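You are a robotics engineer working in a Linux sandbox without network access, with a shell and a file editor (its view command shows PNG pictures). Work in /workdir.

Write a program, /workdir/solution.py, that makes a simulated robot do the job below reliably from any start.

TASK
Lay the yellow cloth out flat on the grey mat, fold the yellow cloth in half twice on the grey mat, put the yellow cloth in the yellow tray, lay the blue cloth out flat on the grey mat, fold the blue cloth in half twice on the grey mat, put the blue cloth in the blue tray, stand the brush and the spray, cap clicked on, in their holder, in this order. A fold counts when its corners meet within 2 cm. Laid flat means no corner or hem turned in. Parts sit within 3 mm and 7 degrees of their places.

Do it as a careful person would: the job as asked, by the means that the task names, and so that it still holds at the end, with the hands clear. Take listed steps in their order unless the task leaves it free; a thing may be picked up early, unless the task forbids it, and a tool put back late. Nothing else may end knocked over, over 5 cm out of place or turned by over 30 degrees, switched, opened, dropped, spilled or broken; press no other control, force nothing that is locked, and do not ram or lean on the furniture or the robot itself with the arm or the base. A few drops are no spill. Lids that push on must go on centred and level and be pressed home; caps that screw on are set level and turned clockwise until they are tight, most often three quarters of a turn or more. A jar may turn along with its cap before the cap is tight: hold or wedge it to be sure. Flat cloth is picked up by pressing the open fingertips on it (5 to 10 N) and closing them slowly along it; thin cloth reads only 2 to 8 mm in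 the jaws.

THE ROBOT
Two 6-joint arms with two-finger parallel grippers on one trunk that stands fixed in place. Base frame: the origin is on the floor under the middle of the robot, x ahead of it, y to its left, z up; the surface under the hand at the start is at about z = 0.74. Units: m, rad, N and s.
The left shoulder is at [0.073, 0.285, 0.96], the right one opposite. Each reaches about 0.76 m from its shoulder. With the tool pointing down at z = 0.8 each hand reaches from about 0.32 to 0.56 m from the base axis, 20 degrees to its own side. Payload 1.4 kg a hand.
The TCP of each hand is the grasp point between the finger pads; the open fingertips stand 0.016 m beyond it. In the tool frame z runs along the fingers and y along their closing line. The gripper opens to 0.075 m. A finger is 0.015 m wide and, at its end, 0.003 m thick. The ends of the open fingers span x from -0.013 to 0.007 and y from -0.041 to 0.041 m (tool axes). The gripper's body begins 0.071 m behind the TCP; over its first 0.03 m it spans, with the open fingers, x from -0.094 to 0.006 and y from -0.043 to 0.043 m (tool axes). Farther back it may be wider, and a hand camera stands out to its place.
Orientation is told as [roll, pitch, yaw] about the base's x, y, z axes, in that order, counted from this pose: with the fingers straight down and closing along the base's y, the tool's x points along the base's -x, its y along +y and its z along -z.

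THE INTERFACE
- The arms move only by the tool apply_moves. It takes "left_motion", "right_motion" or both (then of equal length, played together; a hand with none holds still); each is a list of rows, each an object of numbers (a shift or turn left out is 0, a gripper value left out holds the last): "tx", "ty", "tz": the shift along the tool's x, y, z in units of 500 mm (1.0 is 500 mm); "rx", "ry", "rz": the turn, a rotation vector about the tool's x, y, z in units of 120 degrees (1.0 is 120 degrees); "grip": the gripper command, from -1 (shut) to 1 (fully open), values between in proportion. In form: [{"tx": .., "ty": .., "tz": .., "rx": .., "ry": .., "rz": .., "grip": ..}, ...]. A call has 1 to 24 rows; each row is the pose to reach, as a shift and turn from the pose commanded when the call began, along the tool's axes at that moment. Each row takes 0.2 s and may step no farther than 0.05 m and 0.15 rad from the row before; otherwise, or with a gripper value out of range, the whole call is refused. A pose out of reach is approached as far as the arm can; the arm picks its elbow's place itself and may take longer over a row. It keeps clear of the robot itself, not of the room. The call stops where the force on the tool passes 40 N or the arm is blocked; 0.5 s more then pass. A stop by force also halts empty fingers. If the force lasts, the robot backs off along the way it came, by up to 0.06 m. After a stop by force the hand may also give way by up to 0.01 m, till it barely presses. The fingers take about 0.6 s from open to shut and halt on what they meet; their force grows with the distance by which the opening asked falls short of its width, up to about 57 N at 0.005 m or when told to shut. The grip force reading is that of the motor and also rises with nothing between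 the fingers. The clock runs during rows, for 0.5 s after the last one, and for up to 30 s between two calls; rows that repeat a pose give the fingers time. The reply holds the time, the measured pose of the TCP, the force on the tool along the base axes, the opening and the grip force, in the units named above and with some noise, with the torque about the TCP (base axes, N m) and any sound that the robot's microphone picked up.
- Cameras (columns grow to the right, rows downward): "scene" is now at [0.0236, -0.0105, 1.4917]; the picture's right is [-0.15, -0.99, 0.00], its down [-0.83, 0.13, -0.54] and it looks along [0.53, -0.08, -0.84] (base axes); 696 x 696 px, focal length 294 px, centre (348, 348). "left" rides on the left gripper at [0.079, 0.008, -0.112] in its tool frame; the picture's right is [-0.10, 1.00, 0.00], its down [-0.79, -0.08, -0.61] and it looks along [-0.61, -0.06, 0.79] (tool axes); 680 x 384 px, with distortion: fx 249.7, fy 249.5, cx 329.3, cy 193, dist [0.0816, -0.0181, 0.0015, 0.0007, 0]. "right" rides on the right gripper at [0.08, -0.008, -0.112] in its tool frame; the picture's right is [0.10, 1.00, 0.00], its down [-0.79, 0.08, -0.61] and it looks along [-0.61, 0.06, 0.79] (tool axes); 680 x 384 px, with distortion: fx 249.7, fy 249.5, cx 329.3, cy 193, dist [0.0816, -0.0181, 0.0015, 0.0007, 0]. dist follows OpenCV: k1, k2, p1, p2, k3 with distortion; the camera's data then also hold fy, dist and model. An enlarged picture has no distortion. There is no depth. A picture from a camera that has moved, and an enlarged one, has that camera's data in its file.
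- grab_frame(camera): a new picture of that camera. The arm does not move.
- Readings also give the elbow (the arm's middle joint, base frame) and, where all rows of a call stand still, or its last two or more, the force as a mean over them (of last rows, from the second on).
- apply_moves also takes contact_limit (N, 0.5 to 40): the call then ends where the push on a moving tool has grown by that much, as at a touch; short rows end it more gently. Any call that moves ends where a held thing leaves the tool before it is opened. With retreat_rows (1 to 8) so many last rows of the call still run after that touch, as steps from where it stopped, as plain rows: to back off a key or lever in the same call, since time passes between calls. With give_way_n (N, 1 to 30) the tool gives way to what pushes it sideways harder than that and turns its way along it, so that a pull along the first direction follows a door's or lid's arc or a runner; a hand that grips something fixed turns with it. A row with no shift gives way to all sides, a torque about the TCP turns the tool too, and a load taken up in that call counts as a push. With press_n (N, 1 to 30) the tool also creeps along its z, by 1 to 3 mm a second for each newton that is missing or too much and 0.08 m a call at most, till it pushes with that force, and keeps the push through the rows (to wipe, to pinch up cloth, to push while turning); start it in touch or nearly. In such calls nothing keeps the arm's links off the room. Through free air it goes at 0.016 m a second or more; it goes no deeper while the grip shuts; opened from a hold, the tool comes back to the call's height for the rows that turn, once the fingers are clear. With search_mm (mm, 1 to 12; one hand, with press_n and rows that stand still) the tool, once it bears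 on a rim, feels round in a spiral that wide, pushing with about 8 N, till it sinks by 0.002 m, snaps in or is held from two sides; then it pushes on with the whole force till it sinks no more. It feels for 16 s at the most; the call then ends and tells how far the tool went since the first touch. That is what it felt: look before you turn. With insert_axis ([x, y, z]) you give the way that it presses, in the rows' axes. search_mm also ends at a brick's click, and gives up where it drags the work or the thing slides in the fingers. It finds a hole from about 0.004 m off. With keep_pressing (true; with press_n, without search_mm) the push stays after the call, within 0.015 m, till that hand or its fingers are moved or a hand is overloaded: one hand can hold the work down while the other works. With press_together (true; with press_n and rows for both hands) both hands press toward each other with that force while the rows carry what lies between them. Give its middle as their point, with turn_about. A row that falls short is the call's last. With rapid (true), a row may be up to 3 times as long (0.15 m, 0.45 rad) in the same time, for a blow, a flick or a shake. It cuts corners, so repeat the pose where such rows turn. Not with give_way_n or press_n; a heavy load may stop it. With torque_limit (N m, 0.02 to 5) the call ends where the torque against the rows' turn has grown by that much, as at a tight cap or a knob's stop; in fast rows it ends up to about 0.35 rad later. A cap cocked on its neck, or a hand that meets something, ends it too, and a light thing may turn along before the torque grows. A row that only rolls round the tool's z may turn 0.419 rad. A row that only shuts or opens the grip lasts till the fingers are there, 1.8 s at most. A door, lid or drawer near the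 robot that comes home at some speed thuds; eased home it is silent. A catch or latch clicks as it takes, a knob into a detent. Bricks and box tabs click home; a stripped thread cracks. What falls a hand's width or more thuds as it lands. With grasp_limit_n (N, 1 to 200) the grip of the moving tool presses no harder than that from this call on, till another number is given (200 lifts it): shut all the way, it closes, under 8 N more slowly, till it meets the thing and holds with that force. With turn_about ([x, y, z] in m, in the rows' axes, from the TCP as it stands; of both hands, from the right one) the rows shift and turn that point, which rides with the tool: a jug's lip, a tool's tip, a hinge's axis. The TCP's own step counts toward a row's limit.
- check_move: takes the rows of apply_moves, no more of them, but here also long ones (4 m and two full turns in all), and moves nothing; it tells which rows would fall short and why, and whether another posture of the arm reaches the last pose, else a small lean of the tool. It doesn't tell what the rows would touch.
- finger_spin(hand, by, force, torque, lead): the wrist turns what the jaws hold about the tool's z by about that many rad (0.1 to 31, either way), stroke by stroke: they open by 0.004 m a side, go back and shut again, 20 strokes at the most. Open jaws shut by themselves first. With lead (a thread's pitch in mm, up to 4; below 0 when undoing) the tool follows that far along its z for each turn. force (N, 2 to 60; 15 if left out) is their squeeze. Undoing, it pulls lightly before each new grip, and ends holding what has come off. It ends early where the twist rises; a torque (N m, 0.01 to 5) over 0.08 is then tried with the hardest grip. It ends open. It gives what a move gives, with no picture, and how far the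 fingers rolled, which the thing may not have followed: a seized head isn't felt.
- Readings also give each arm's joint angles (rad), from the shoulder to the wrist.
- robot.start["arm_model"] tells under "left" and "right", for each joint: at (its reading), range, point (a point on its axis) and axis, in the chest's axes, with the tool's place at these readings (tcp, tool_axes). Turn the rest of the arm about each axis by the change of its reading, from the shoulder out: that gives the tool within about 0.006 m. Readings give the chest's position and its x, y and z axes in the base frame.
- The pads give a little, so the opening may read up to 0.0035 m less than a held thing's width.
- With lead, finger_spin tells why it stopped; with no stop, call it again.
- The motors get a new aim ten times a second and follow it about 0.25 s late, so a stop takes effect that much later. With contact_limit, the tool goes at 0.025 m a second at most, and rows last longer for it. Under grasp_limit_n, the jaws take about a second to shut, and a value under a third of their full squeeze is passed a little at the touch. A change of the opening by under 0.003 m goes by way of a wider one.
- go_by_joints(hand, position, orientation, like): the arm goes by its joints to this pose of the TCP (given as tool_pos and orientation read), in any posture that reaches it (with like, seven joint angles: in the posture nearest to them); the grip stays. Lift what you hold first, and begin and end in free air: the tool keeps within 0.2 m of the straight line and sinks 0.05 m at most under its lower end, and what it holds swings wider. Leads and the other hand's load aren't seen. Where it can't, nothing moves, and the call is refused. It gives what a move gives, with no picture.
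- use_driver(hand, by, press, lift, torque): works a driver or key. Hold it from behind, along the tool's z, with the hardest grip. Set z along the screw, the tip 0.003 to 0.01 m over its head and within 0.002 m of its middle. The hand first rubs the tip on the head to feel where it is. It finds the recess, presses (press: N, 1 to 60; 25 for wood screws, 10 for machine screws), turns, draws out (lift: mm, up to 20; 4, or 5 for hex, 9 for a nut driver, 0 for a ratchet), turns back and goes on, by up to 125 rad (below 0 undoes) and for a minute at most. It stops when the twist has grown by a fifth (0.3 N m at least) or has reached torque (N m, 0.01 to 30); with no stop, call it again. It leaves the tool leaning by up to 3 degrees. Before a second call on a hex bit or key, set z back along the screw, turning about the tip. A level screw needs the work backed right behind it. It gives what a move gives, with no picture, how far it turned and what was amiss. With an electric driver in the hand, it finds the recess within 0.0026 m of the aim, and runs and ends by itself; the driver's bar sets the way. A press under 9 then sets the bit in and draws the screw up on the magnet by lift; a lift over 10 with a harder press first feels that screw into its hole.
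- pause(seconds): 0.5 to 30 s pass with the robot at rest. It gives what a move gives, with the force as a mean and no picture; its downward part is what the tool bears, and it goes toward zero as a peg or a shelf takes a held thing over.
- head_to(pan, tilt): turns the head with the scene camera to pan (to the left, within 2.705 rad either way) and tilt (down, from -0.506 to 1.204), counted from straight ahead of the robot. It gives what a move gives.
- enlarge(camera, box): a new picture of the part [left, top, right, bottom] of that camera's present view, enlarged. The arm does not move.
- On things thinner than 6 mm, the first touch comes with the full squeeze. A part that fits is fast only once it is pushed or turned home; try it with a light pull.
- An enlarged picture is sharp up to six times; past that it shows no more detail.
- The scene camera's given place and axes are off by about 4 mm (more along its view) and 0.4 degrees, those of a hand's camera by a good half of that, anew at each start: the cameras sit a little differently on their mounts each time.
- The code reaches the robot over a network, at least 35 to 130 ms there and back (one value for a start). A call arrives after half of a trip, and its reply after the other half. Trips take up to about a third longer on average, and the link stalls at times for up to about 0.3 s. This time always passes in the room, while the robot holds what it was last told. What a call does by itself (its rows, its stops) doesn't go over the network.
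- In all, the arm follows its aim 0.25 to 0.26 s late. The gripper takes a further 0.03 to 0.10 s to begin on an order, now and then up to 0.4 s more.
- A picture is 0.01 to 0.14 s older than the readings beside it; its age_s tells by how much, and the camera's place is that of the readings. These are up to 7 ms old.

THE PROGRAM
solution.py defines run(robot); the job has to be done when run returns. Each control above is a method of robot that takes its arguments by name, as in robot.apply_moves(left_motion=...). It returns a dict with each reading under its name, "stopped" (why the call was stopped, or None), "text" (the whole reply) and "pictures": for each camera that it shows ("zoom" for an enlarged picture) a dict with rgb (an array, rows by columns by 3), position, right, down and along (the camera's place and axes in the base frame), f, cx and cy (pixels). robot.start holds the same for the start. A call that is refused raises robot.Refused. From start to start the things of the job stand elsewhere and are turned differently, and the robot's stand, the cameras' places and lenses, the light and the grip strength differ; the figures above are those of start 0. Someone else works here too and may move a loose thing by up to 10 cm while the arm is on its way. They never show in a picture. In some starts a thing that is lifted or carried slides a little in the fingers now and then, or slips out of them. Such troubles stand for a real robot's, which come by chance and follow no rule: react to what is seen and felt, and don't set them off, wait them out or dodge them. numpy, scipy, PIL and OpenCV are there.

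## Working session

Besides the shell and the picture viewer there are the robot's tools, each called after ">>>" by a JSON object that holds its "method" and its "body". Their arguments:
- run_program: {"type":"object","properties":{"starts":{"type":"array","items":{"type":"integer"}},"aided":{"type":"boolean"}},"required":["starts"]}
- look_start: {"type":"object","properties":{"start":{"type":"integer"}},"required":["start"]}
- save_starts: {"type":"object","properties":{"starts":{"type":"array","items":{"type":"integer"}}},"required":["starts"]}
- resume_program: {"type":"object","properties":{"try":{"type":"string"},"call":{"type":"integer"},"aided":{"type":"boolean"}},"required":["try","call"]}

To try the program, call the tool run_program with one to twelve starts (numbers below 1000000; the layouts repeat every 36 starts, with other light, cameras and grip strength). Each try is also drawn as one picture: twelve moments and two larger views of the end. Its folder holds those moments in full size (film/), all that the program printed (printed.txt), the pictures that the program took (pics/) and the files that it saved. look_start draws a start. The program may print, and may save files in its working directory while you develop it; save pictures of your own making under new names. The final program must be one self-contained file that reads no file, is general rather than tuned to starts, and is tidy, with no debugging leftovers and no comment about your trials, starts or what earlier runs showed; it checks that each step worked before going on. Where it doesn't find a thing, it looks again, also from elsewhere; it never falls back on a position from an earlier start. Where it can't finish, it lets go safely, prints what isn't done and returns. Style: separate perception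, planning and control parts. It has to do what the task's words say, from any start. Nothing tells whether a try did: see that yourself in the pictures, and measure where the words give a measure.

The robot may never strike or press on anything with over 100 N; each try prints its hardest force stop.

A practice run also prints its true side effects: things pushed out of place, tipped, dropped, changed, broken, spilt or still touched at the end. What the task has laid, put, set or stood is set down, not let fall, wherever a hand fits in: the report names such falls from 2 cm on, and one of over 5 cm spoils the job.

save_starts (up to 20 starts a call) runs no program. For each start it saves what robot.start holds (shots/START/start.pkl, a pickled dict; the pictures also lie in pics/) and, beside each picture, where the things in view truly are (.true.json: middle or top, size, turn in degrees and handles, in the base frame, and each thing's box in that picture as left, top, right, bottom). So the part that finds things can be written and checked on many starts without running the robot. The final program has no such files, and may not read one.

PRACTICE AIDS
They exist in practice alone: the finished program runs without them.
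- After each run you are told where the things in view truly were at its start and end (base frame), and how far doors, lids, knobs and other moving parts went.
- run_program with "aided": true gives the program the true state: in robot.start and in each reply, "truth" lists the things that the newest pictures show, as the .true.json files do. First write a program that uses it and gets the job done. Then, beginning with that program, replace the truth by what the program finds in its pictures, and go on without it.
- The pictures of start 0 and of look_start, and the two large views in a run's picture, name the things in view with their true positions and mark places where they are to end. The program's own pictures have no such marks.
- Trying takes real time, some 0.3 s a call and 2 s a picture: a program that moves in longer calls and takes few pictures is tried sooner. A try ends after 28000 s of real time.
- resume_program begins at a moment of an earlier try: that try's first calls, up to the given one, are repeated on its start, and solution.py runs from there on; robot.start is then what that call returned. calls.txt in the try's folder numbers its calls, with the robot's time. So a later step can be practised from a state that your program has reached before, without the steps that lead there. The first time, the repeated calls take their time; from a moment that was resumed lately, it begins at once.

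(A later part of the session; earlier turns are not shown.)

```bash
cd /workdir && cp -r src src_bak10 && wc -l src/* && cat src/80_clothjob.py
```

```text
    26 src/00_head.py
   264 src/10_geometry.py
   167 src/20_calib.py
   340 src/30_cloth.py
   248 src/35_items.py
   215 src/40_plan.py
   421 src/45_clothplan.py
   151 src/47_itemplan.py
   293 src/50_control.py
    49 src/60_setup.py
   204 src/70_clothhands.py
   134 src/75_itemhand.py
   280 src/80_clothjob.py
   127 src/85_itemjob.py
    37 src/90_job.py
  2956 total


# ----------------------------------------------------------------------------
# The job: one cloth
# ----------------------------------------------------------------------------

LOOSE, FLAT, HALVED, QUARTERED, STOWED = range(5)


class ClothJob:
    """Lays one cloth flat, folds it twice and puts it into its tray, looking at it after every action."""

    ACTIONS = 60
    STATES = ("is not laid flat", "is not folded", "is folded only once", "is not in its tray")
    GOOD_HEM, POOR_HEM = 0.4, -0.6
    BLUNT, TIP = 0.009, 0.025  # the most that is missing of a corner that arches, and of one whose tip alone is turned in
    MOST_TURNS = 3

    def __init__(self, motion, cameras, room, colour, side):
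        self.cameras, self.room, self.colour, self.side, self.trays = cameras, room, colour, side, room.trays
        self.hands = ClothHands(motion, cameras, room, colour, self.undisturbed)
        self.overview = self.tray = self.cloth = self.quad = None
        self.empty = None  # a picture of the tray from before the cloth was put into it
        self.state = LOOSE
        self.spine = self.crease = None  # the directions in which the first and the second fold lie
        self.held = np.zeros(2)  # the direction of the edge last held, the longer the less it is worth holding again
        self.layings = []  # the ways in which the cloth has been laid down since it was last spread
        self.tried = Counter()  # remedies since it was last laid down
        self.fresh, self.drawn_corners = True, []
        self.free_hem = None  # the direction of the hem to hang it by, when it has been turned over
        self.turns, self.smoothings = 0, 0  # how often it has been turned over, and hung from lying spread since
        self.last = "heap"  #DEV

    def survey(self):
        return self.cameras.scene(self.room.mat.place([[-0.22, -0.2 * self.side], [0.26, 0.45 * self.side]]))

    def find_tray(self):
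        self.overview = self.survey()
        if not (self.tray and tray_is_at(self.overview, self.colour, self.tray)):
            self.tray = find_tray(self.overview, self.colour) or self.cameras.glance(lambda view: find_tray(view, self.colour))
            if not self.tray:
                raise Failed(f"the {self.colour} tray was not found")
            self.room.things[self.colour + " tray"] = rim_balls(self.tray)
            self.trays[self.colour], self.empty = self.tray, None
            DBG(' TRAY', self.colour, self.room.mat.offset(self.tray.middle).round(3), np.degrees(self.tray.yaw).round())

    def tray_view(self):
        return self.cameras.scene(self.tray.middle, TRAY_HALF + 0.02)

    def look(self):
        self.find_tray()
        cloth = find_cloth(self.overview, self.colour, self.tray)
        if cloth is None and self.state != QUARTERED:
            cloth = self.cameras.glance(lambda view: find_cloth(view, self.colour, self.tray))
        if cloth:
            cloth = find_cloth(self.cameras.scene(cloth.outline[::10], 0.02, 0.02), self.colour, self.tray) or cloth
        elif self.empty:
            cloth = find_stowed_cloth(self.empty, self.tray_view(), self.colour)
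        self.cloth, self.quad = cloth, cloth and Quad(cloth)
        SEEN(self, self.last)  #DEV

    def undisturbed(self):
        now = self.survey()
        if has_moved(self.overview, now, self.colour): DBG(' DISTURBED'); SAVE('before', self.overview); SAVE('moved', now)  #DEV
        return not has_moved(self.overview, now, self.colour)

    def assess(self):
        """How far the job has got: a step on from before, as far as before, or back at the start."""
        cloth, quad = self.cloth, self.quad
        if self.state == QUARTERED and (cloth is None or is_stowed(cloth, self.tray)):
            return STOWED
        if cloth is None:
            raise Failed(f"the {self.colour} cloth was not found")
        if self.state >= HALVED and self.crease is not None and is_quartered(quad, self.spine, self.crease):
            return QUARTERED
        if self.state >= FLAT and self.spine is not None and is_halved(quad, self.spine):
            return HALVED
        return FLAT if self.is_flat() and overhang(self.room.mat, cloth.outline) < 0.002 else LOOSE

    def corner_key(self, k):
        return tuple(self.quad.corners[k] > self.quad.middle)

    def bad_corners(self):
        """The corners that may be turned in, the worst first. One that stays a little blunt when wiped only arches."""
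        gaps, blunt = self.quad.corner_gaps, self.BLUNT * (1 if self.turns < self.MOST_TURNS else 2)
        return [k for k in np.argsort(-gaps) if not self.cloth.tip(self.quad.corners[k])
                and not (gaps[k] < blunt and self.tried[plan_corner_wipe, self.corner_key(k)])]

    def is_flat(self):
        return has_full_size(self.cloth, self.quad) and not self.bad_corners()

    def remedy(self, key, most, planner, action, *arguments):
        """Plan and do something that leaves the cloth lying, at most so many times. Returns whether it was tried."""
        plan = self.tried[planner, key] < most and self.room.plan(planner, self.cloth, self.quad, *arguments)
        if plan:
            self.last = planner.__name__[5:]  #DEV
            self.tried[planner, key] += 1
            action(plan)
        return bool(plan)

    def shift(self):
        return self.remedy(None, 4, plan_shift, self.hands.slide)

    def stretch(self):
        """Draw a pleat out, as long as that makes the cloth larger."""
        return self.remedy(round(self.cloth.area / 0.002), 1, plan_stretch, self.hands.slide)

    def mend_corner(self, k):
        """Pull a rumpled corner out, or wipe a tip open that is turned up; pull too where there is no way to wipe."""
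        key = self.corner_key(k)
        pull, wipe = (key, 1, plan_corner_pull, self.hands.slide, k), (key, 1, plan_corner_wipe, self.hands.wipe, k)
        if self.quad.corner_gaps[k] > self.TIP and self.remedy(*pull) or self.remedy(*wipe):
            return True
        self.tried[plan_corner_wipe, key] += 1
        return self.tried[plan_corner_wipe, key] == 1 and self.remedy(*pull)

    def mend_corners(self, corners):
        return any(map(self.mend_corner, corners))

    def turn_over(self):
        """Lay the cloth on its other face, where a tip that is turned under can be wiped. Returns whether that is due."""
        bad = self.bad_corners()
        if not bad or self.tried["missed"] > 1 or self.smoothings < 2 and self.quad.corner_gaps[bad[0]] > self.TIP:
            return False
        plans = (plan_hang(self.room, self.cloth, hem_grasp(self.quad.hem((bad[0] + k) % 4, self.cloth)), True) for k in (1, 2))
        _, plan = min(filter(None, plans), key=lambda option: option[0], default=(None, None))
        if plan and self.lay(plan, "turn"):
            self.free_hem, self.turns, self.smoothings = -plan.onward, self.turns + 1, 0
        return bool(plan)

    def lay(self, plan, how, held=(0.0, 0.0)):
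        """Whether the hands have hung the cloth and laid it down by this plan."""
        done = self.hands.hang(plan)
        if done:
            self.laid(how, held)
        else:
            self.tried["missed"] += 1
        return done

    def laid(self, how, held=(0.0, 0.0)):
        self.last = how  #DEV
        self.fresh, self.free_hem = False, None
        self.layings.append(how)
        self.held = np.asarray(held)
        self.tried.clear()

    def hang(self, least, hems=None):
        """Hang the cloth by its likeliest hem, rather another than the last times. Returns whether one is good enough."""
        def repeats(hem):
            return max(0.0, norm(self.held) + 2 * self.held @ left_of(unit(hem.ends[0] - hem.ends[1]))) / 3

        best = None
        hems = hems or self.cloth.hems() + [self.quad.hem(k, self.cloth) for k in range(4) if self.cloth.area > LAYERED_AREA]
        for score, hem in sorted(((hem.score - 0.6 * repeats(hem), hem) for hem in hems), key=lambda pair: -pair[0])[:6]:
            if score < least or self.tried["missed"] > 2 or best and -3 * score > best[0]:
                break
            cost, plan = plan_hang(self.room, self.cloth, hem_grasp(hem)) or (np.inf, None)
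            DBG(' hem', hem.ends.round(3).tolist(), round(score, 2), round(cost, 2), plan and (plan.onward[0], plan.ramp))
            if plan and (best is None or cost - 3 * score < best[0]):
                best = cost - 3 * score, plan, hem
        if best:
            _, plan, hem = best
            if not self.lay(plan, "hang", plan.onward * (min(repeats(hem), 1.0) + 1)):
                self.held = 2 * left_of(unit(hem.ends[0] - hem.ends[1]))
        return bool(best)

    def skim(self):
        """Hang the cloth by two places of its top layer, so that the others fall open. Returns whether there was a way to."""
        grasps = skim_grasps(self.cloth, self.held)[:8] if self.tried["missed"] < 2 else []
        plans = ((score, plan_hang(self.room, self.cloth, grasp)) for score, grasp in grasps)
        plans = list(itertools.islice(((plan[0] - 40 * score, plan[1]) for score, plan in plans if plan), 2))
        if plans:
            _, plan = min(plans, key=lambda option: option[0])
            DBG(' skim', plan.grasp.places.round(3).tolist(), round(plan.grasp.gap, 3), plan.onward[0], plan.ramp, len(grasps))
            self.lay(plan, "skim", plan.onward)
        return bool(plans)

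    def drag(self):
        """Draw the cloth onto the mat, first lifting it off a tray that it would tow along. Returns whether there was a way to."""
        things = [balls[0, :2] for name, balls in self.room.things.items() if name in (BRUSH.name, SPRAY.name, CAP.name)]
        trays = [tray for tray in self.trays.values() if contact(self.cloth, tray) is not None]
        plan = (trays and self.room.plan(plan_unhook, self.cloth, trays[0])
                or self.room.plan(plan_opening_drag, self.cloth, things, self.drawn_corners[-2:]))
        if plan:
            (hand, pinch), = plan.pinches.items()
            DBG(' drag', 'unhook' * bool(trays), hand, pinch.place.round(3), plan.way[-1][hand].tip.round(3), len(plan.way))
            self.drawn_corners.append(pinch.place)
            if self.hands.drag(plan):
                self.laid("drag")
                self.drawn_corners.append(plan.way[-1][hand].tip[:2])
        return bool(plan)

    def smooth(self):
        """Do the next thing for a cloth that lies spread. Returns whether there is any."""
        self.layings.clear()
        beyond = overhang(self.room.mat, self.cloth.outline)
        astray = beyond > 0.03 or beyond > 0.002 and abs(skew_of(self.quad, self.room.mat)) > 0.3
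        return (astray and (self.rehang(self.GOOD_HEM) or self.shift())
                or self.quad.lengths.min() < 0.243 and self.stretch()
                or self.quad.lengths.min() < 0.232 and self.smoothings < 3 and self.rehang(self.POOR_HEM)
                or self.mend_corners(self.bad_corners())
                or beyond >= 0.002 and self.is_flat() and self.shift()
                or self.turn_over()
                or self.rehang(self.POOR_HEM))

    def rehang(self, least):
        hung = self.hang(least)
        self.smoothings += hung
        return hung

    def untangle(self):
        """Do the next thing for a cloth that lies in a heap or in several layers. Returns whether there is any."""
        def run_of(how):
            return len(list(itertools.takewhile(how.__eq__, reversed(self.layings))))

        astray = self.fresh or norm(self.cloth.middle - self.room.mat.middle) > 0.17
        return (self.cloth.area < SPREAD_AREA and (astray or run_of("skim") > 3) and self.drag()
                or self.cloth.area > LAYERED_AREA and self.hang(self.POOR_HEM - 0.3 + 0.3 * run_of("hang"))
                or self.skim() or run_of("drag") < 2 and self.drag() or self.hang(-np.inf) or self.drag())

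    def finish_turn(self):
        """Hang a cloth that has just been turned over by its free hem. Returns whether that is due."""
        if self.free_hem is None or self.cloth.area < LAYERED_AREA:
            return False
        k = self.quad.facing(self.free_hem)
        return (self.mend_corners([j for j in self.bad_corners() if (j - k) % 4 < 2])
                or self.hang(-np.inf, [self.quad.hem(k, self.cloth)]))

    def flatten(self):
        if not (self.finish_turn() or is_spread(self.cloth, self.quad) and self.smooth() or self.untangle()):
            raise Failed(f"the hands have no way to the {self.colour} cloth")
        self.spine = self.crease = None

    def halve(self):
        plan = self.room.plan(plan_first_fold, self.cloth, self.quad, self.tray)
        if not plan:
            return self.flatten()
        DBG(' fold1', np.degrees(heading(plan.onward)).round(), {h: (p.place.round(3).tolist(), round(float(p.lean), 1)) for h, p in plan.pinches.items()})
        if self.hands.fold(plan):
            self.laid("fold", 3 * plan.onward)
            self.last = "fold1"  #DEV
            self.spine = plan.onward

    def quarter(self):
        plans = self.room.plan(plan_second_fold, np.roll(self.quad.corners, -self.quad.facing(self.spine), 0), self.tray)
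        if not plans:
            return self.flatten()
        plan, wipe = plans
        DBG(' fold2', np.degrees(heading(plan.onward)).round(), {h: (p.place.round(3).tolist(), round(float(p.lean), 1)) for h, p in plan.pinches.items()}, wipe)
        if self.hands.fold(plan, 0.002):
            self.laid("fold", -3 * plan.onward)
            self.last = "over"  #DEV
            self.crease = -plan.onward
            self.look()
            self.last = "fold2"  #DEV
            if wipe:
                self.hands.wipe(wipe, 0.003)

    def stow(self):
        k = int(np.argmax(self.quad.corners @ (self.spine + self.crease)))
        inward = self.quad.inward(k)
        corner = self.cloth.outline[(self.cloth.outline @ inward).argmin()]
        plan = self.room.plan(plan_stow, corner, inward, self.tray)
        if not plan:
            return self.flatten()
        self.last = "stowed"  #DEV
        self.empty = self.tray_view()
        SAVE('empty', self.empty)
        self.hands.drag(plan, 0.1, 0.003)

    def do(self):
        for _ in range(self.ACTIONS):
            self.look()
            self.state = self.assess()
            DBG('STATE', self.state)
            if self.state == STOWED:
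                return
            DEV_HOOK(self)  #DEV
            (self.flatten, self.halve, self.quarter, self.stow)[self.state]()
        raise Failed(f"the {self.colour} cloth {self.STATES[self.state]}")
```

```bash
cd /workdir && cat src/45_clothplan.py
```

```text
# ----------------------------------------------------------------------------
# Planning: spreading, folding and stowing a cloth
# ----------------------------------------------------------------------------

HEM_INSET = 0.009  # of the outer fingertip from both hems at a corner
SKIM_INSET = 0.028  # of a pinch from the outline, where the lower layers are to be left lying
HANGING = CLOTH_SIDE - HEM_INSET - PINCH_OPENING  # the length of the cloth below the hands
TAUT = 0.012  # how much farther apart than the hem is long the soft arms are told to go
DRAG_HEIGHT, UNHOOK_HEIGHT, STOW_HEIGHT = 0.055, 0.125, 0.05
UNHOOK_GAP = 0.042  # a pinch nearer to a tray draws the cloth tight round its rim
WIPE_HEIGHT = 0.0045  # of the wiping finger at the end of its stroke
EDGE_ROLL = 0.03  # lowers the finger that slides along the mat
EDGE_GAP = 0.01  # from the cloth, at which that finger is set down
STOW_BEND = 0.27  # of the way into the tray from its diagonal, by which the trailing cloth lags
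FOLD_INSET = 0.014  # of a fold's pinch from the edge
END_SHARE = 0.6  # of the way from the spine to the hems, at which the once-folded cloth's end is taken
END_HELD = 0.032  # how much of that end the jaws gather
OVERSHOOT = 0.004  # by which it is carried farther, as its edge stays a little curled
RAMPS = (1.0, 0.55)  # shares of the full run-up for a shallow touchdown


@dataclass
class Carry:
    """A pinch by one or both hands, and the way they then go."""
    pinches: dict
    way: list  # poses per hand, step by step
    onward: np.ndarray  # the direction in which the cloth is laid down


@dataclass
class Grasp:
    """Two places by which to hang a cloth, whose bulk lies left of the line from the first to the second."""
    places: np.ndarray
    ways: np.ndarray  # the direction of the held edge from each place
    opening: float
    gap: float  # between the hands
    widest: float  # the gap up to which they feel for the cloth to come taut


@dataclass
class Hang(Carry):
    """A carry with the cloth taut between the hands; its way down is planned once the gap between them is known."""
    grasp: Grasp
    yaws: dict
    end: np.ndarray  # where the middle between the hands ends
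    ramp: float  # how much of the run-up for a shallow touchdown there is room for
    flipped: bool  # whether the cloth is laid on its other face

    def stations(self, gap):
        """The way down: the tail meets the table at a shallow angle, so that it is drawn out and not tucked under."""
        steps = [(HANGING + 0.03 + 0.06 * self.ramp, HANGING + 0.035), (HANGING + 0.02 + 0.055 * self.ramp, HANGING + 0.006),
                 (HANGING + 0.005 * self.ramp, HANGING - 0.022), (0.075, 0.06)]
        return [(self.end - self.onward * short, height, gap, 0.0) for short, height in steps]


@dataclass
class Slide:
    """Shut fingertips that press on the cloth and shift it."""
    pinches: dict
    shifts: dict


def pair_way(room, stations, yaws, leans):
    """Both hands' poses along stations of (middle, height, gap, turn), or None."""
    way = []
    for middle, height, gap, turn in stations:
        points = {hand: at(middle + SIDE[hand] * gap / 2 * along(np.pi / 2 + turn), height) for hand in HANDS}
        holds = pair_of_holds(room, points, {hand: yaws[hand] + turn for hand in HANDS},
                              {hand: leans[hand] * along(yaws[hand] + turn) for hand in HANDS})
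        if holds is None:
            return None
        way.append({hand: hold.pose() for hand, hold in holds.items()})
    halfway = ({hand: a[hand].towards(b[hand], 0.5) for hand in HANDS} for a, b in zip(way, way[1:]))
    return way if all(map(room.apart, halfway)) else None


def rising(start, end, count=3):
    """Stations from one to the other that gain their height and their gap early."""
    return [tuple(a + (min(1.0, 1.5 * share) if k in (1, 2) else share) * (b - a) for k, (a, b) in enumerate(zip(start, end)))
            for share in np.linspace(0, 1, count + 1)]


def station_of(pinches, height):
    left, right = (pinches[hand].place for hand in HANDS)
    return (left + right) / 2, height, norm(left - right), wrap(heading(left - right) - np.pi / 2)


def flat_places(mat):
    """Where a flat cloth is best laid: on the mat, or else near it."""
    y = np.clip(0.0, mat.middle[1] - 0.012, mat.middle[1] + 0.012)
    return [np.array([mat.middle[0] + x, y]) for x in (-0.005, -0.02, 0.012, -0.035, 0.03, 0.055, -0.06, 0.08)]


def hem_grasp(hem):
    inward = np.array([left_of(hem.ways[0]), -left_of(hem.ways[1])])
    gap = min(CLOTH_SIDE, hem.length + 0.04) - 2 * HEM_INSET
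    return Grasp(hem.ends + HEM_INSET * hem.ways + (HEM_INSET + PINCH_OPENING / 2) * inward, hem.ways, PINCH_OPENING, gap, gap)


def skim_grasps(cloth, held):
    """Grasps of the top layer alone, the best first: wide, far off the cloth's middle, and not at the edge last held."""
    options = []
    for a, b in itertools.permutations(cloth.core(SKIM_INSET), 2):
        way, gap = unit(b - a), min(norm(b - a), 0.2)
        offset = left_of(way) @ (cloth.middle - a)
        if gap > 0.085 and offset > -0.005:
            grasp = Grasp((a + b) / 2 + np.outer([-gap / 2, gap / 2], way), np.array([way, -way]), SKIM_OPENING, gap + TAUT, 0.26)
            options.append((gap + 2 * offset - 0.05 * np.clip(-held @ left_of(way), 0.0, 1.0) ** 4, grasp))
    return sorted(options, key=lambda option: -option[0])


def hanging_pinches(room, cloth, grasp, way):
    """Pinches for laying the held edge away from the robot (way 1) or toward it (-1), with cost and yaws; or None."""
    places, ways = (dict(zip(HANDS, pair[::-int(way)])) for pair in (grasp.places, grasp.ways))
    if abs(wrap(heading(places["left"] - places["right"]) - np.pi / 2)) > 1.75:
        return None
    options = {}
    for hand in HANDS:
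        best = heading(ways[hand])
        options[hand] = pinch_options(room, hand, cloth, places[hand], best + np.add.outer([0, np.pi], [-0.5, -0.25, 0, 0.25, 0.5]).ravel(),
                                      lambda yaw: 8 * wrap(yaw - best, np.pi) ** 2 + 1.7 * (np.cos(yaw - best) < 0), grasp.opening)
    pair = pair_of_pinches(room, options)
    return pair and (*pair, {hand: wrap(pair[1][hand].yaw - heading(ways[hand]) - SIDE[hand] * np.pi / 2) for hand in HANDS})


def spreading(room, hand, inner, yaw, onward):
    """Ways to open the jaws on the table while the inner finger stays at this place."""
    anchor = -np.sign(left_of(along(yaw)) @ onward)
    end = inner - anchor * PINCH_OPENING / 2 * left_of(along(yaw))
    rows = leaning_pinches(room, hand, [inner - 0.035 * onward, end], yaw, anchor=anchor)
    return [row[-1] for row in rows if abs(row[-1].yaw - yaw) < 1e-6]


def plain_way_down(room, hang, gap):
    """The way down, with this gap, to where the jaws just open; or None."""
    return pair_way(room, hang.stations(gap) + [(hang.end, 0.012, gap, 0.0)], hang.yaws, dict.fromkeys(HANDS, 0.1))


def plan_laying(room, hang, gap):
    """The way down with this gap between the hands, and the pinches (if any) that are undone at its end; or None."""
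    if hang.flipped:
        way = plain_way_down(room, hang, gap)
        return way and (way, {})
    spreads = [spreading(room, hand, hang.end + [0, SIDE[hand] * gap / 2], hang.yaws[hand], hang.onward) for hand in HANDS]
    spread = next((dict(zip(HANDS, pair)) for pair in itertools.product(*spreads)
                   if room.apart({hand: pinch.pose(0, 0) for hand, pinch in zip(HANDS, pair)})), None)
    way = spread and pair_way(room, hang.stations(gap), hang.yaws, {hand: spread[hand].lean for hand in HANDS})
    return way and (way, spread)


def plan_hang(room, cloth, grasp, flipped=False):
    """Lift the cloth by this grasp and lay it down on the mat. Returns the cost and the plan, or None."""
    plans = []
    for way in (1.0, -1.0):
        pair = hanging_pinches(room, cloth, grasp, -way if flipped else way)
        for ramp, (rank, target) in itertools.product(RAMPS, enumerate(flat_places(room.mat))) if pair else ():
            cost, pinches, yaws = pair
            onward, start = np.array([way, 0.0]), station_of(pinches, 0.04)
            hang = Hang(pinches, [], onward, grasp, yaws, target + onward * (HANGING - CLOTH_SIDE / 2), ramp, flipped)
            laying = plan_laying(room, hang, grasp.gap)
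            hang.way = laying and pair_way(room, rising(start, hang.stations(grasp.gap + TAUT)[0]), yaws,
                                           {hand: laying[1][hand].lean if laying[1] else 0.1 for hand in HANDS})
            if hang.way:
                plans.append((cost + 0.1 * rank + 2 * (1 - ramp) + 0.3 * abs(start[3]), hang))
                break
    return min(plans, key=lambda plan: plan[0], default=None)


def one_handed(room, hand, pinch, route, onward):
    """The carry along a route of (place, height, turn), or None."""
    holds = [reachable_hold(room, hand, at(place, height), pinch.yaw + turn) for place, height, turn in route]
    if all(holds) and all(room.way_in({hand: pose}) is not None for pose in (pinch.pose(0.04), holds[-1].pose())):
        return Carry({hand: pinch}, [{hand: hold.pose()} for hold in holds], onward)
    return None


def plan_drag(room, hand, cloth, corner, end):
    """Draw the cloth by a corner to this place; or None."""
    onward, best = unit(end - corner.place), heading(corner.inward) + np.pi / 2
    turn = wrap(heading(onward) - heading(-corner.inward))
    options = pinch_options(room, hand, cloth, corner.place,
                            [best + more + half for more in (-0.6, -0.3, 0, 0.3, 0.6) for half in (0, np.pi)],
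                            lambda yaw: 2 * wrap(yaw - best, np.pi) ** 2, NARROW_OPENING)
    plans = (one_handed(room, hand, pinch, [(pinch.place, DRAG_HEIGHT, 0.0), (end - 0.02 * onward, DRAG_HEIGHT, turn), (end, 0.012, turn)], onward)
             for _, pinch in options[:8])
    return next(filter(None, plans), None)


def plan_unhook(room, cloth, tray):
    """Lift the cloth's top layer straight up off the rim of a tray that it lies on, and draw it onto the mat; or None."""
    side, rim = np.sign(tray.middle[1] - room.mat.middle[1]), contact(cloth, tray)
    hand, places = "left" if side > 0 else "right", cloth.places(0.02)
    places = places[abs(tray.offset(places)).max(1) > TRAY_HALF + UNHOOK_GAP]
    if not len(places):
        return None
    place = places[np.linalg.norm(places - rim, axis=1).argmin()]
    for turn, beyond in itertools.product((0.0, 0.5, -0.5, 1.0, -1.0), (0.08, 0.04, 0.0, -0.05)):
        end = room.mat.place([-0.01, -side * beyond])
        onward, clear = unit(end - place), place + 0.04 * unit(place - rim) + 0.04 * unit(end - place)
        route = [((place + rim) / 2, 0.045, 0.0), (rim, 0.075, 0.0), (rim, UNHOOK_HEIGHT, 0.0), (clear, UNHOOK_HEIGHT, 0.0),
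                 (clear + 0.11 * onward, DRAG_HEIGHT, 0.0), (end - 0.02 * onward, DRAG_HEIGHT, 0.0), (end, 0.02, 0.0)]
        for pinch, in leaning_pinches(room, hand, [place], azimuth(room, hand, place) + turn, opening=SKIM_OPENING)[:2]:
            plan = one_handed(room, hand, pinch, route, onward)
            if plan:
                return plan
    return None


def sweeps(cloth, end, things):
    """Whether the cloth would be drawn over one of these places on its way."""
    hull = cv2.convexHull(np.vstack([cloth.outline[::5], end]).astype(np.float32))
    return any(cv2.pointPolygonTest(hull, (float(x), float(y)), True) > -0.008 for x, y in things)


def plan_opening_drag(room, cloth, things, shunned):
    """The drag onto the mat that is likeliest to open the cloth, rather not by a corner at the shunned places; or None."""
    options = []
    for corner in cloth.corners:
        merit = 0.5 * corner.quality + 0.2 * (2.2 - corner.angle) - sum(norm(corner.place - place) < 0.04 for place in shunned)
        for offset in itertools.product(np.arange(-0.12, 0.13, 0.04), repeat=2):
            end = room.mat.place(offset)
            way = unit(end - corner.place)
            if norm(end - corner.place) > 0.08 and corner.angle < 2.3:
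                cost = 6 * norm(end - 0.17 * way - room.mat.middle) - unit(corner.place - cloth.middle) @ way - merit
                options.append((cost + sweeps(cloth, end, things), corner, end))
    tried = []
    for _, corner, end in sorted(options, key=lambda option: option[0]):
        for hand in sorted(HANDS, key=lambda hand: -SIDE[hand] * (corner.place[1] + end[1] / 2)):
            base = room.arms[hand].base[:2]
            if max(norm(end - base), norm(corner.place - base) - 0.04) < 0.6 and tried.count((corner.index, hand)) < 4:
                tried.append((corner.index, hand))
                plan = plan_drag(room, hand, cloth, corner, end)
                if plan:
                    return plan
    return None


def plan_slide(room, spots, shifts):
    """Both hands' fingertips on these two spots, to go on by these shifts; or None."""
    plans = []
    for order in ((0, 1), (1, 0)):
        if spots[order[0]][1] < spots[order[1]][1] - 0.06:
            continue
        options = {hand: [] for hand in HANDS}
        for (hand, k), turn in itertools.product(zip(HANDS, order), (0, -0.5, 0.5, -1.0, 1.0)):
            yaw = azimuth(room, hand, spots[k]) + turn
            place = spots[k] + 0.004 * along(yaw)
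            options[hand] += [(2 * (pinch.lean - 0.15) ** 2 + 0.2 * abs(turn), pinch) for pinch, _ in
                              leaning_pinches(room, hand, [place, place + shifts[k]], yaw, opening=0.0) if pinch.lean > 0.05]
        pair = pair_of_pinches(room, {hand: sorted(found, key=lambda option: option[0]) for hand, found in options.items()})
        moves = {hand: shifts[k] for hand, k in zip(HANDS, order)}
        if pair and room.apart({hand: pinch.pose().moved(np.r_[moves[hand], 0.0]) for hand, pinch in pair[1].items()}):
            plans.append((pair[0], Slide(pair[1], moves)))
    return min(plans, key=lambda plan: plan[0])[1] if plans else None


def plan_unsnag(room, hand):
    """Lay a cloth that hangs from a parked hand across the mat, where the other hand can pin it; or None."""
    middle = np.array([min(room.mat.middle[0], 0.45), np.clip(room.mat.middle[1], -0.02, 0.08)])
    onward, parked = np.array([0.0, SIDE[hand]]), parking_pose(hand)
    slide = plan_slide(room, [middle + 0.14 * onward, middle], np.zeros((2, 2)))
    above = parked.moved(np.r_[middle - 0.03 * onward - parked.tip[:2], 0.0])
    return slide and Carry(slide.pinches, [{hand: above}, {hand: above.moved(-0.15 * UP)}, {hand: slide.pinches[hand].pose(0.015)}], onward)


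def spot_within(cloth, start, way):
    """The first place from start along this way that has room for a fingertip on the cloth."""
    places = start + np.outer(np.arange(-0.01, 0.09, 0.001), way)
    return places[(cloth.grid.look_up(cloth.depth, places) > 0.008).argmax()]


def plan_stretch(room, cloth, quad):
    """Pin one end of the shortest side and pull at the other, nearer to the pleat, to draw that out; or None."""
    k = int(quad.lengths.argmin())
    a, b, beyond_b, beyond_a = np.roll(quad.corners, -k, 0)
    if cloth.pleat_share(a, b) > 0.5:
        a, b, beyond_a, beyond_b = b, a, beyond_b, beyond_a
    for pulled, pinned in ((0.05, 0.05), (0.05, 0.25), (0.25, 0.25), (0.25, 0.5), (0.5, 0.5), (0.05, 0.6), (0.25, 0.9)):
        start, opposite, pin = a + pulled * (beyond_a - a), b + pulled * (beyond_b - b), b + pinned * (beyond_b - b)
        way, missing = unit(start - opposite), CLOTH_SIDE - norm(start - opposite)
        for back in (0.0, 0.06) if missing > 0.003 else ():
            spots = [spot_within(cloth, start, -way), spot_within(cloth, pin + (0.012 + back) * way, way)]
            plan = plan_slide(room, spots, [(missing + 0.006) * way, np.zeros(2)])
            if plan:
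                return plan
    return None


def plan_corner_pull(room, cloth, quad, k):
    """Pin the cloth and pull a rumpled corner out along the diagonal; or None."""
    start, way = quad.corners[k], quad.inward(k)
    pull = -(min(quad.corner_gaps[k], 0.03) + 0.006) * way
    plans = (plan_slide(room, [spot_within(cloth, start, way), start + far * turned(way, angle)], [pull, np.zeros(2)])
             for far, angle in ((0.25, 0.0), (0.18, 0.0), (0.2, 0.45), (0.2, -0.45)))
    return next(filter(None, plans), None)


def plan_wipe(room, edge, inward, inset):
    """A pinch to open toward this place of the outline, one finger pinning the cloth and the other wiping it out; or None."""
    options, opening = [], float(np.clip(inset, PINCH_OPENING, 0.07))
    for hand, half, turn in itertools.product(HANDS, (1, -1), (0.0, 0.35, -0.35)):
        way = turned(inward, turn)
        pinned = edge + inset * way
        rows = leaning_pinches(room, hand, [pinned, pinned - opening / 2 * way], heading(way) - half * np.pi / 2,
                               opening=opening, anchor=half, roll=-half * WIPE_HEIGHT / opening)
        options += [(abs(wrap(pinch.yaw - azimuth(room, hand, pinned))) + 2 * abs(pinch.lean - 0.1) + 4 * abs(turn), hand, pinch)
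                    for _, pinch in rows]
    plans = ({hand: pinch} for _, hand, pinch in sorted(options, key=lambda option: option[0])[:6]
             if room.way_in({hand: pinch.pose(0.04, 0.0)}) is not None)
    return next(plans, None)


def plan_corner_wipe(room, cloth, quad, k):
    return plan_wipe(room, quad.corners[k], quad.inward(k), max(PINCH_OPENING, 2 * quad.corner_gaps[k] + 0.02))


def skew_of(quad, mat):
    return wrap(heading(quad.midpoints[0] - quad.midpoints[2]) - mat.yaw, np.pi / 2)


def plan_shift(room, cloth, quad):
    """Draw the spread cloth toward the mat's middle, and square with it, by the two corners that lead; or None."""
    way = flat_places(room.mat)[0] - quad.middle
    k = quad.facing(way)
    ends = [(quad.corners[j], quad.inward(j)) for j in (k, (k + 1) % 4)]
    for share, inset in itertools.product((1.0, 0.5), (0.0, 0.2)):
        shift, turn = share * unit(way) * min(norm(way), 0.09), -share * np.clip(skew_of(quad, room.mat), -0.3, 0.3)
        spots = [spot_within(cloth, corner + inset * (other - corner), inward) for (corner, inward), (other, _) in zip(ends, ends[::-1])]
        plan = plan_slide(room, spots, [quad.middle + shift + turned(spot - quad.middle, turn) - spot for spot in spots])
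        if plan:
            return plan
    return None


def fold_pinches(room, left, right):
    """Pinches that close across the line between these ends; or None."""
    options = {}
    for hand, end, way in zip(HANDS, (left, right), (unit(right - left), unit(left - right))):
        rows = leaning_pinches(room, hand, [end + FOLD_INSET * way], heading(way), opening=NARROW_OPENING)
        options[hand] = sorted(((2 * (pinch.lean - 0.15) ** 2, pinch) for pinch, in rows), key=lambda option: option[0])
    pair = pair_of_pinches(room, options)
    return pair and pair[1]


def plan_fold(room, pinches, target, onward, ramp):
    """Lift a cloth double by pinches on its middle line and lay it down with its middle at target; or None."""
    start, pleat = station_of(pinches, 0.03), NARROW_OPENING / 2
    gap, turn = start[2] + 0.003, start[3] + wrap(heading(onward) - start[3], np.pi)
    length = CLOTH_SIDE / 2 - pleat
    end = target + onward * (length - CLOTH_SIDE / 4)
    steps = [(length + 0.11 * ramp, length + 0.02), (length + 0.015 + 0.05 * ramp, length + 0.003), (length + 0.02, length - 0.015),
             (length / 2 + 0.03, length / 2), (0.055, 0.03), (0.016, 0.026), (0.0, 0.009),
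             (-0.004, 0.013), (-pleat - 0.008, 0.014)]  # the open jaws topple the pleat, clear of the upper layer
    stations = [(end - onward * short, height, gap, turn) for short, height in steps]
    yaws, leans = ({hand: value(pinch) for hand, pinch in pinches.items()}
                   for value in (lambda pinch: pinch.yaw - start[3], lambda pinch: pinch.lean))
    way = (pair_way(room, stations[:1], yaws, leans) and pair_way(room, stations[-1:], yaws, leans)
           and pair_way(room, rising((start[0], length + 0.025, gap, start[3]), stations[0], 2) + stations[1:], yaws, leans))
    return way and Carry(pinches, [{hand: pinch.pose(0.03) for hand, pinch in pinches.items()}] + way, onward)


def plan_first_fold(room, cloth, quad, tray):
    """Fold the flat cloth and lay it on the mat where a hand can fold it again and draw it to the tray; or None."""
    far_left, near_left, near_right, far_right = np.roll(quad.corners, -quad.facing(np.array([0.0, 1.0])), 0)
    pinches = fold_pinches(room, cloth.halfway(near_left, far_left), cloth.halfway(near_right, far_right))
    handy = [0.42, 0.05 * np.sign(tray.middle[1] - room.mat.middle[1])]
    targets = room.mat.place(list(itertools.product(np.arange(-0.09, 0.1, 0.03), (-0.025, 0.0, 0.025))))
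    for ramp, target in itertools.product(RAMPS, sorted(targets, key=lambda place: norm(place - handy))[:9]) if pinches else ():
        plan = plan_fold(room, pinches, target, along(0.0), ramp)
        if plan and plan_second_fold(room, target + np.array([[1, -2], [1, 2], [-1, 2], [-1, -2]]) * CLOTH_SIDE / 4, tray):
            return plan
    return None


def edge_pinches(room, hand, edge, inward, held):
    """Pinches that gather all layers from outside this place of the outline, against a finger that stays so far within."""
    pinches, opening = [], held + EDGE_GAP
    for yaw in sorted(heading(inward) + np.array([1, -1]) * np.pi / 2, key=lambda yaw: abs(wrap(yaw - azimuth(room, hand, edge)))):
        anchor, place = np.sign(left_of(along(yaw)) @ inward), edge + (held - opening / 2) * inward + 0.002 * along(yaw)
        rows = leaning_pinches(room, hand, [place], yaw, opening=opening, anchor=anchor, roll=anchor * EDGE_ROLL)
        pinches += [pinch for pinch, in rows[:3]]
    return pinches


def plan_second_fold(room, corners, tray):
    """Turn one end of the once-folded cloth, whose corners are given from its spine on, over onto the other; or None.

    Returns the carry and the wipe that opens the held edge. The closed corner is to face the tray.
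    """
    ends = corners[:2] + END_SHARE * (corners[:1:-1] - corners[:2])
    start, end = sorted(ends, key=lambda place: norm(place - tray.middle))
    onward, spine = unit(end - start), corners[:2].mean(0)
    root, run = start + END_HELD * onward, norm(end - start) - 2 * END_HELD + OVERSHOOT
    steps = [(0.1 * run, 0.03), (0.29 * run, 0.062), (0.5 * run, 0.08), (0.75 * run, 0.066), (0.95 * run, 0.036), (run, 0.008),
             (run + 0.008, 0.022), (run + 0.032, 0.019)]  # the open jaws topple the held edge
    for hand in sorted(HANDS, key=lambda hand: norm(end - room.arms[hand].base[:2])):
        plans = (one_handed(room, hand, pinch, [(root + far * onward, height, 0.0) for far, height in steps], onward)
                 for pinch in edge_pinches(room, hand, start, onward, END_HELD))
        plan = next(filter(None, plans), None)
        if plan and plan_stow(room, spine, unit(onward - unit(spine - corners.mean(0))), tray):
            return plan, plan_wipe(room, end, -onward, END_HELD + 0.008)
    return None


def plan_stow(room, corner, inward, tray):
    """Gather the folded cloth's closed corner from outside, and draw it over the rim and along the tray's diagonal; or None."""
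    hand = "left" if tray.middle[1] > room.mat.middle[1] else "right"
    diagonal = max((unit(turned(c, tray.yaw)) for c in SQUARE), key=lambda way: way @ unit(tray.middle - corner - 0.1 * inward))
    onward = turned(diagonal, STOW_BEND * np.sign(wrap(heading(diagonal) - heading(tray.middle - corner))))
    held, turn = PINCH_OPENING - EDGE_GAP, wrap(heading(onward) - heading(-inward))
    end = tray.middle + diagonal * (CLOTH_SIDE / 8 ** 0.5 - held + 0.008)
    for pinch in edge_pinches(room, hand, corner, inward, held):
        start = pinch.pose(0.03, 0.0).tip[:2]
        route = [(start - 0.015 * inward, STOW_HEIGHT, 0.0), (end - 0.17 * onward, STOW_HEIGHT, turn),
                 (end - 0.08 * onward, STOW_HEIGHT, turn), (end - 0.015 * onward, 0.034, turn), (end, TRAY_FLOOR + 0.008, turn)]
        if (start - route[1][0]) @ onward > 0:
            del route[1]
        plan = one_handed(room, hand, pinch, route, onward)
        if plan:
            return plan
    return None
```

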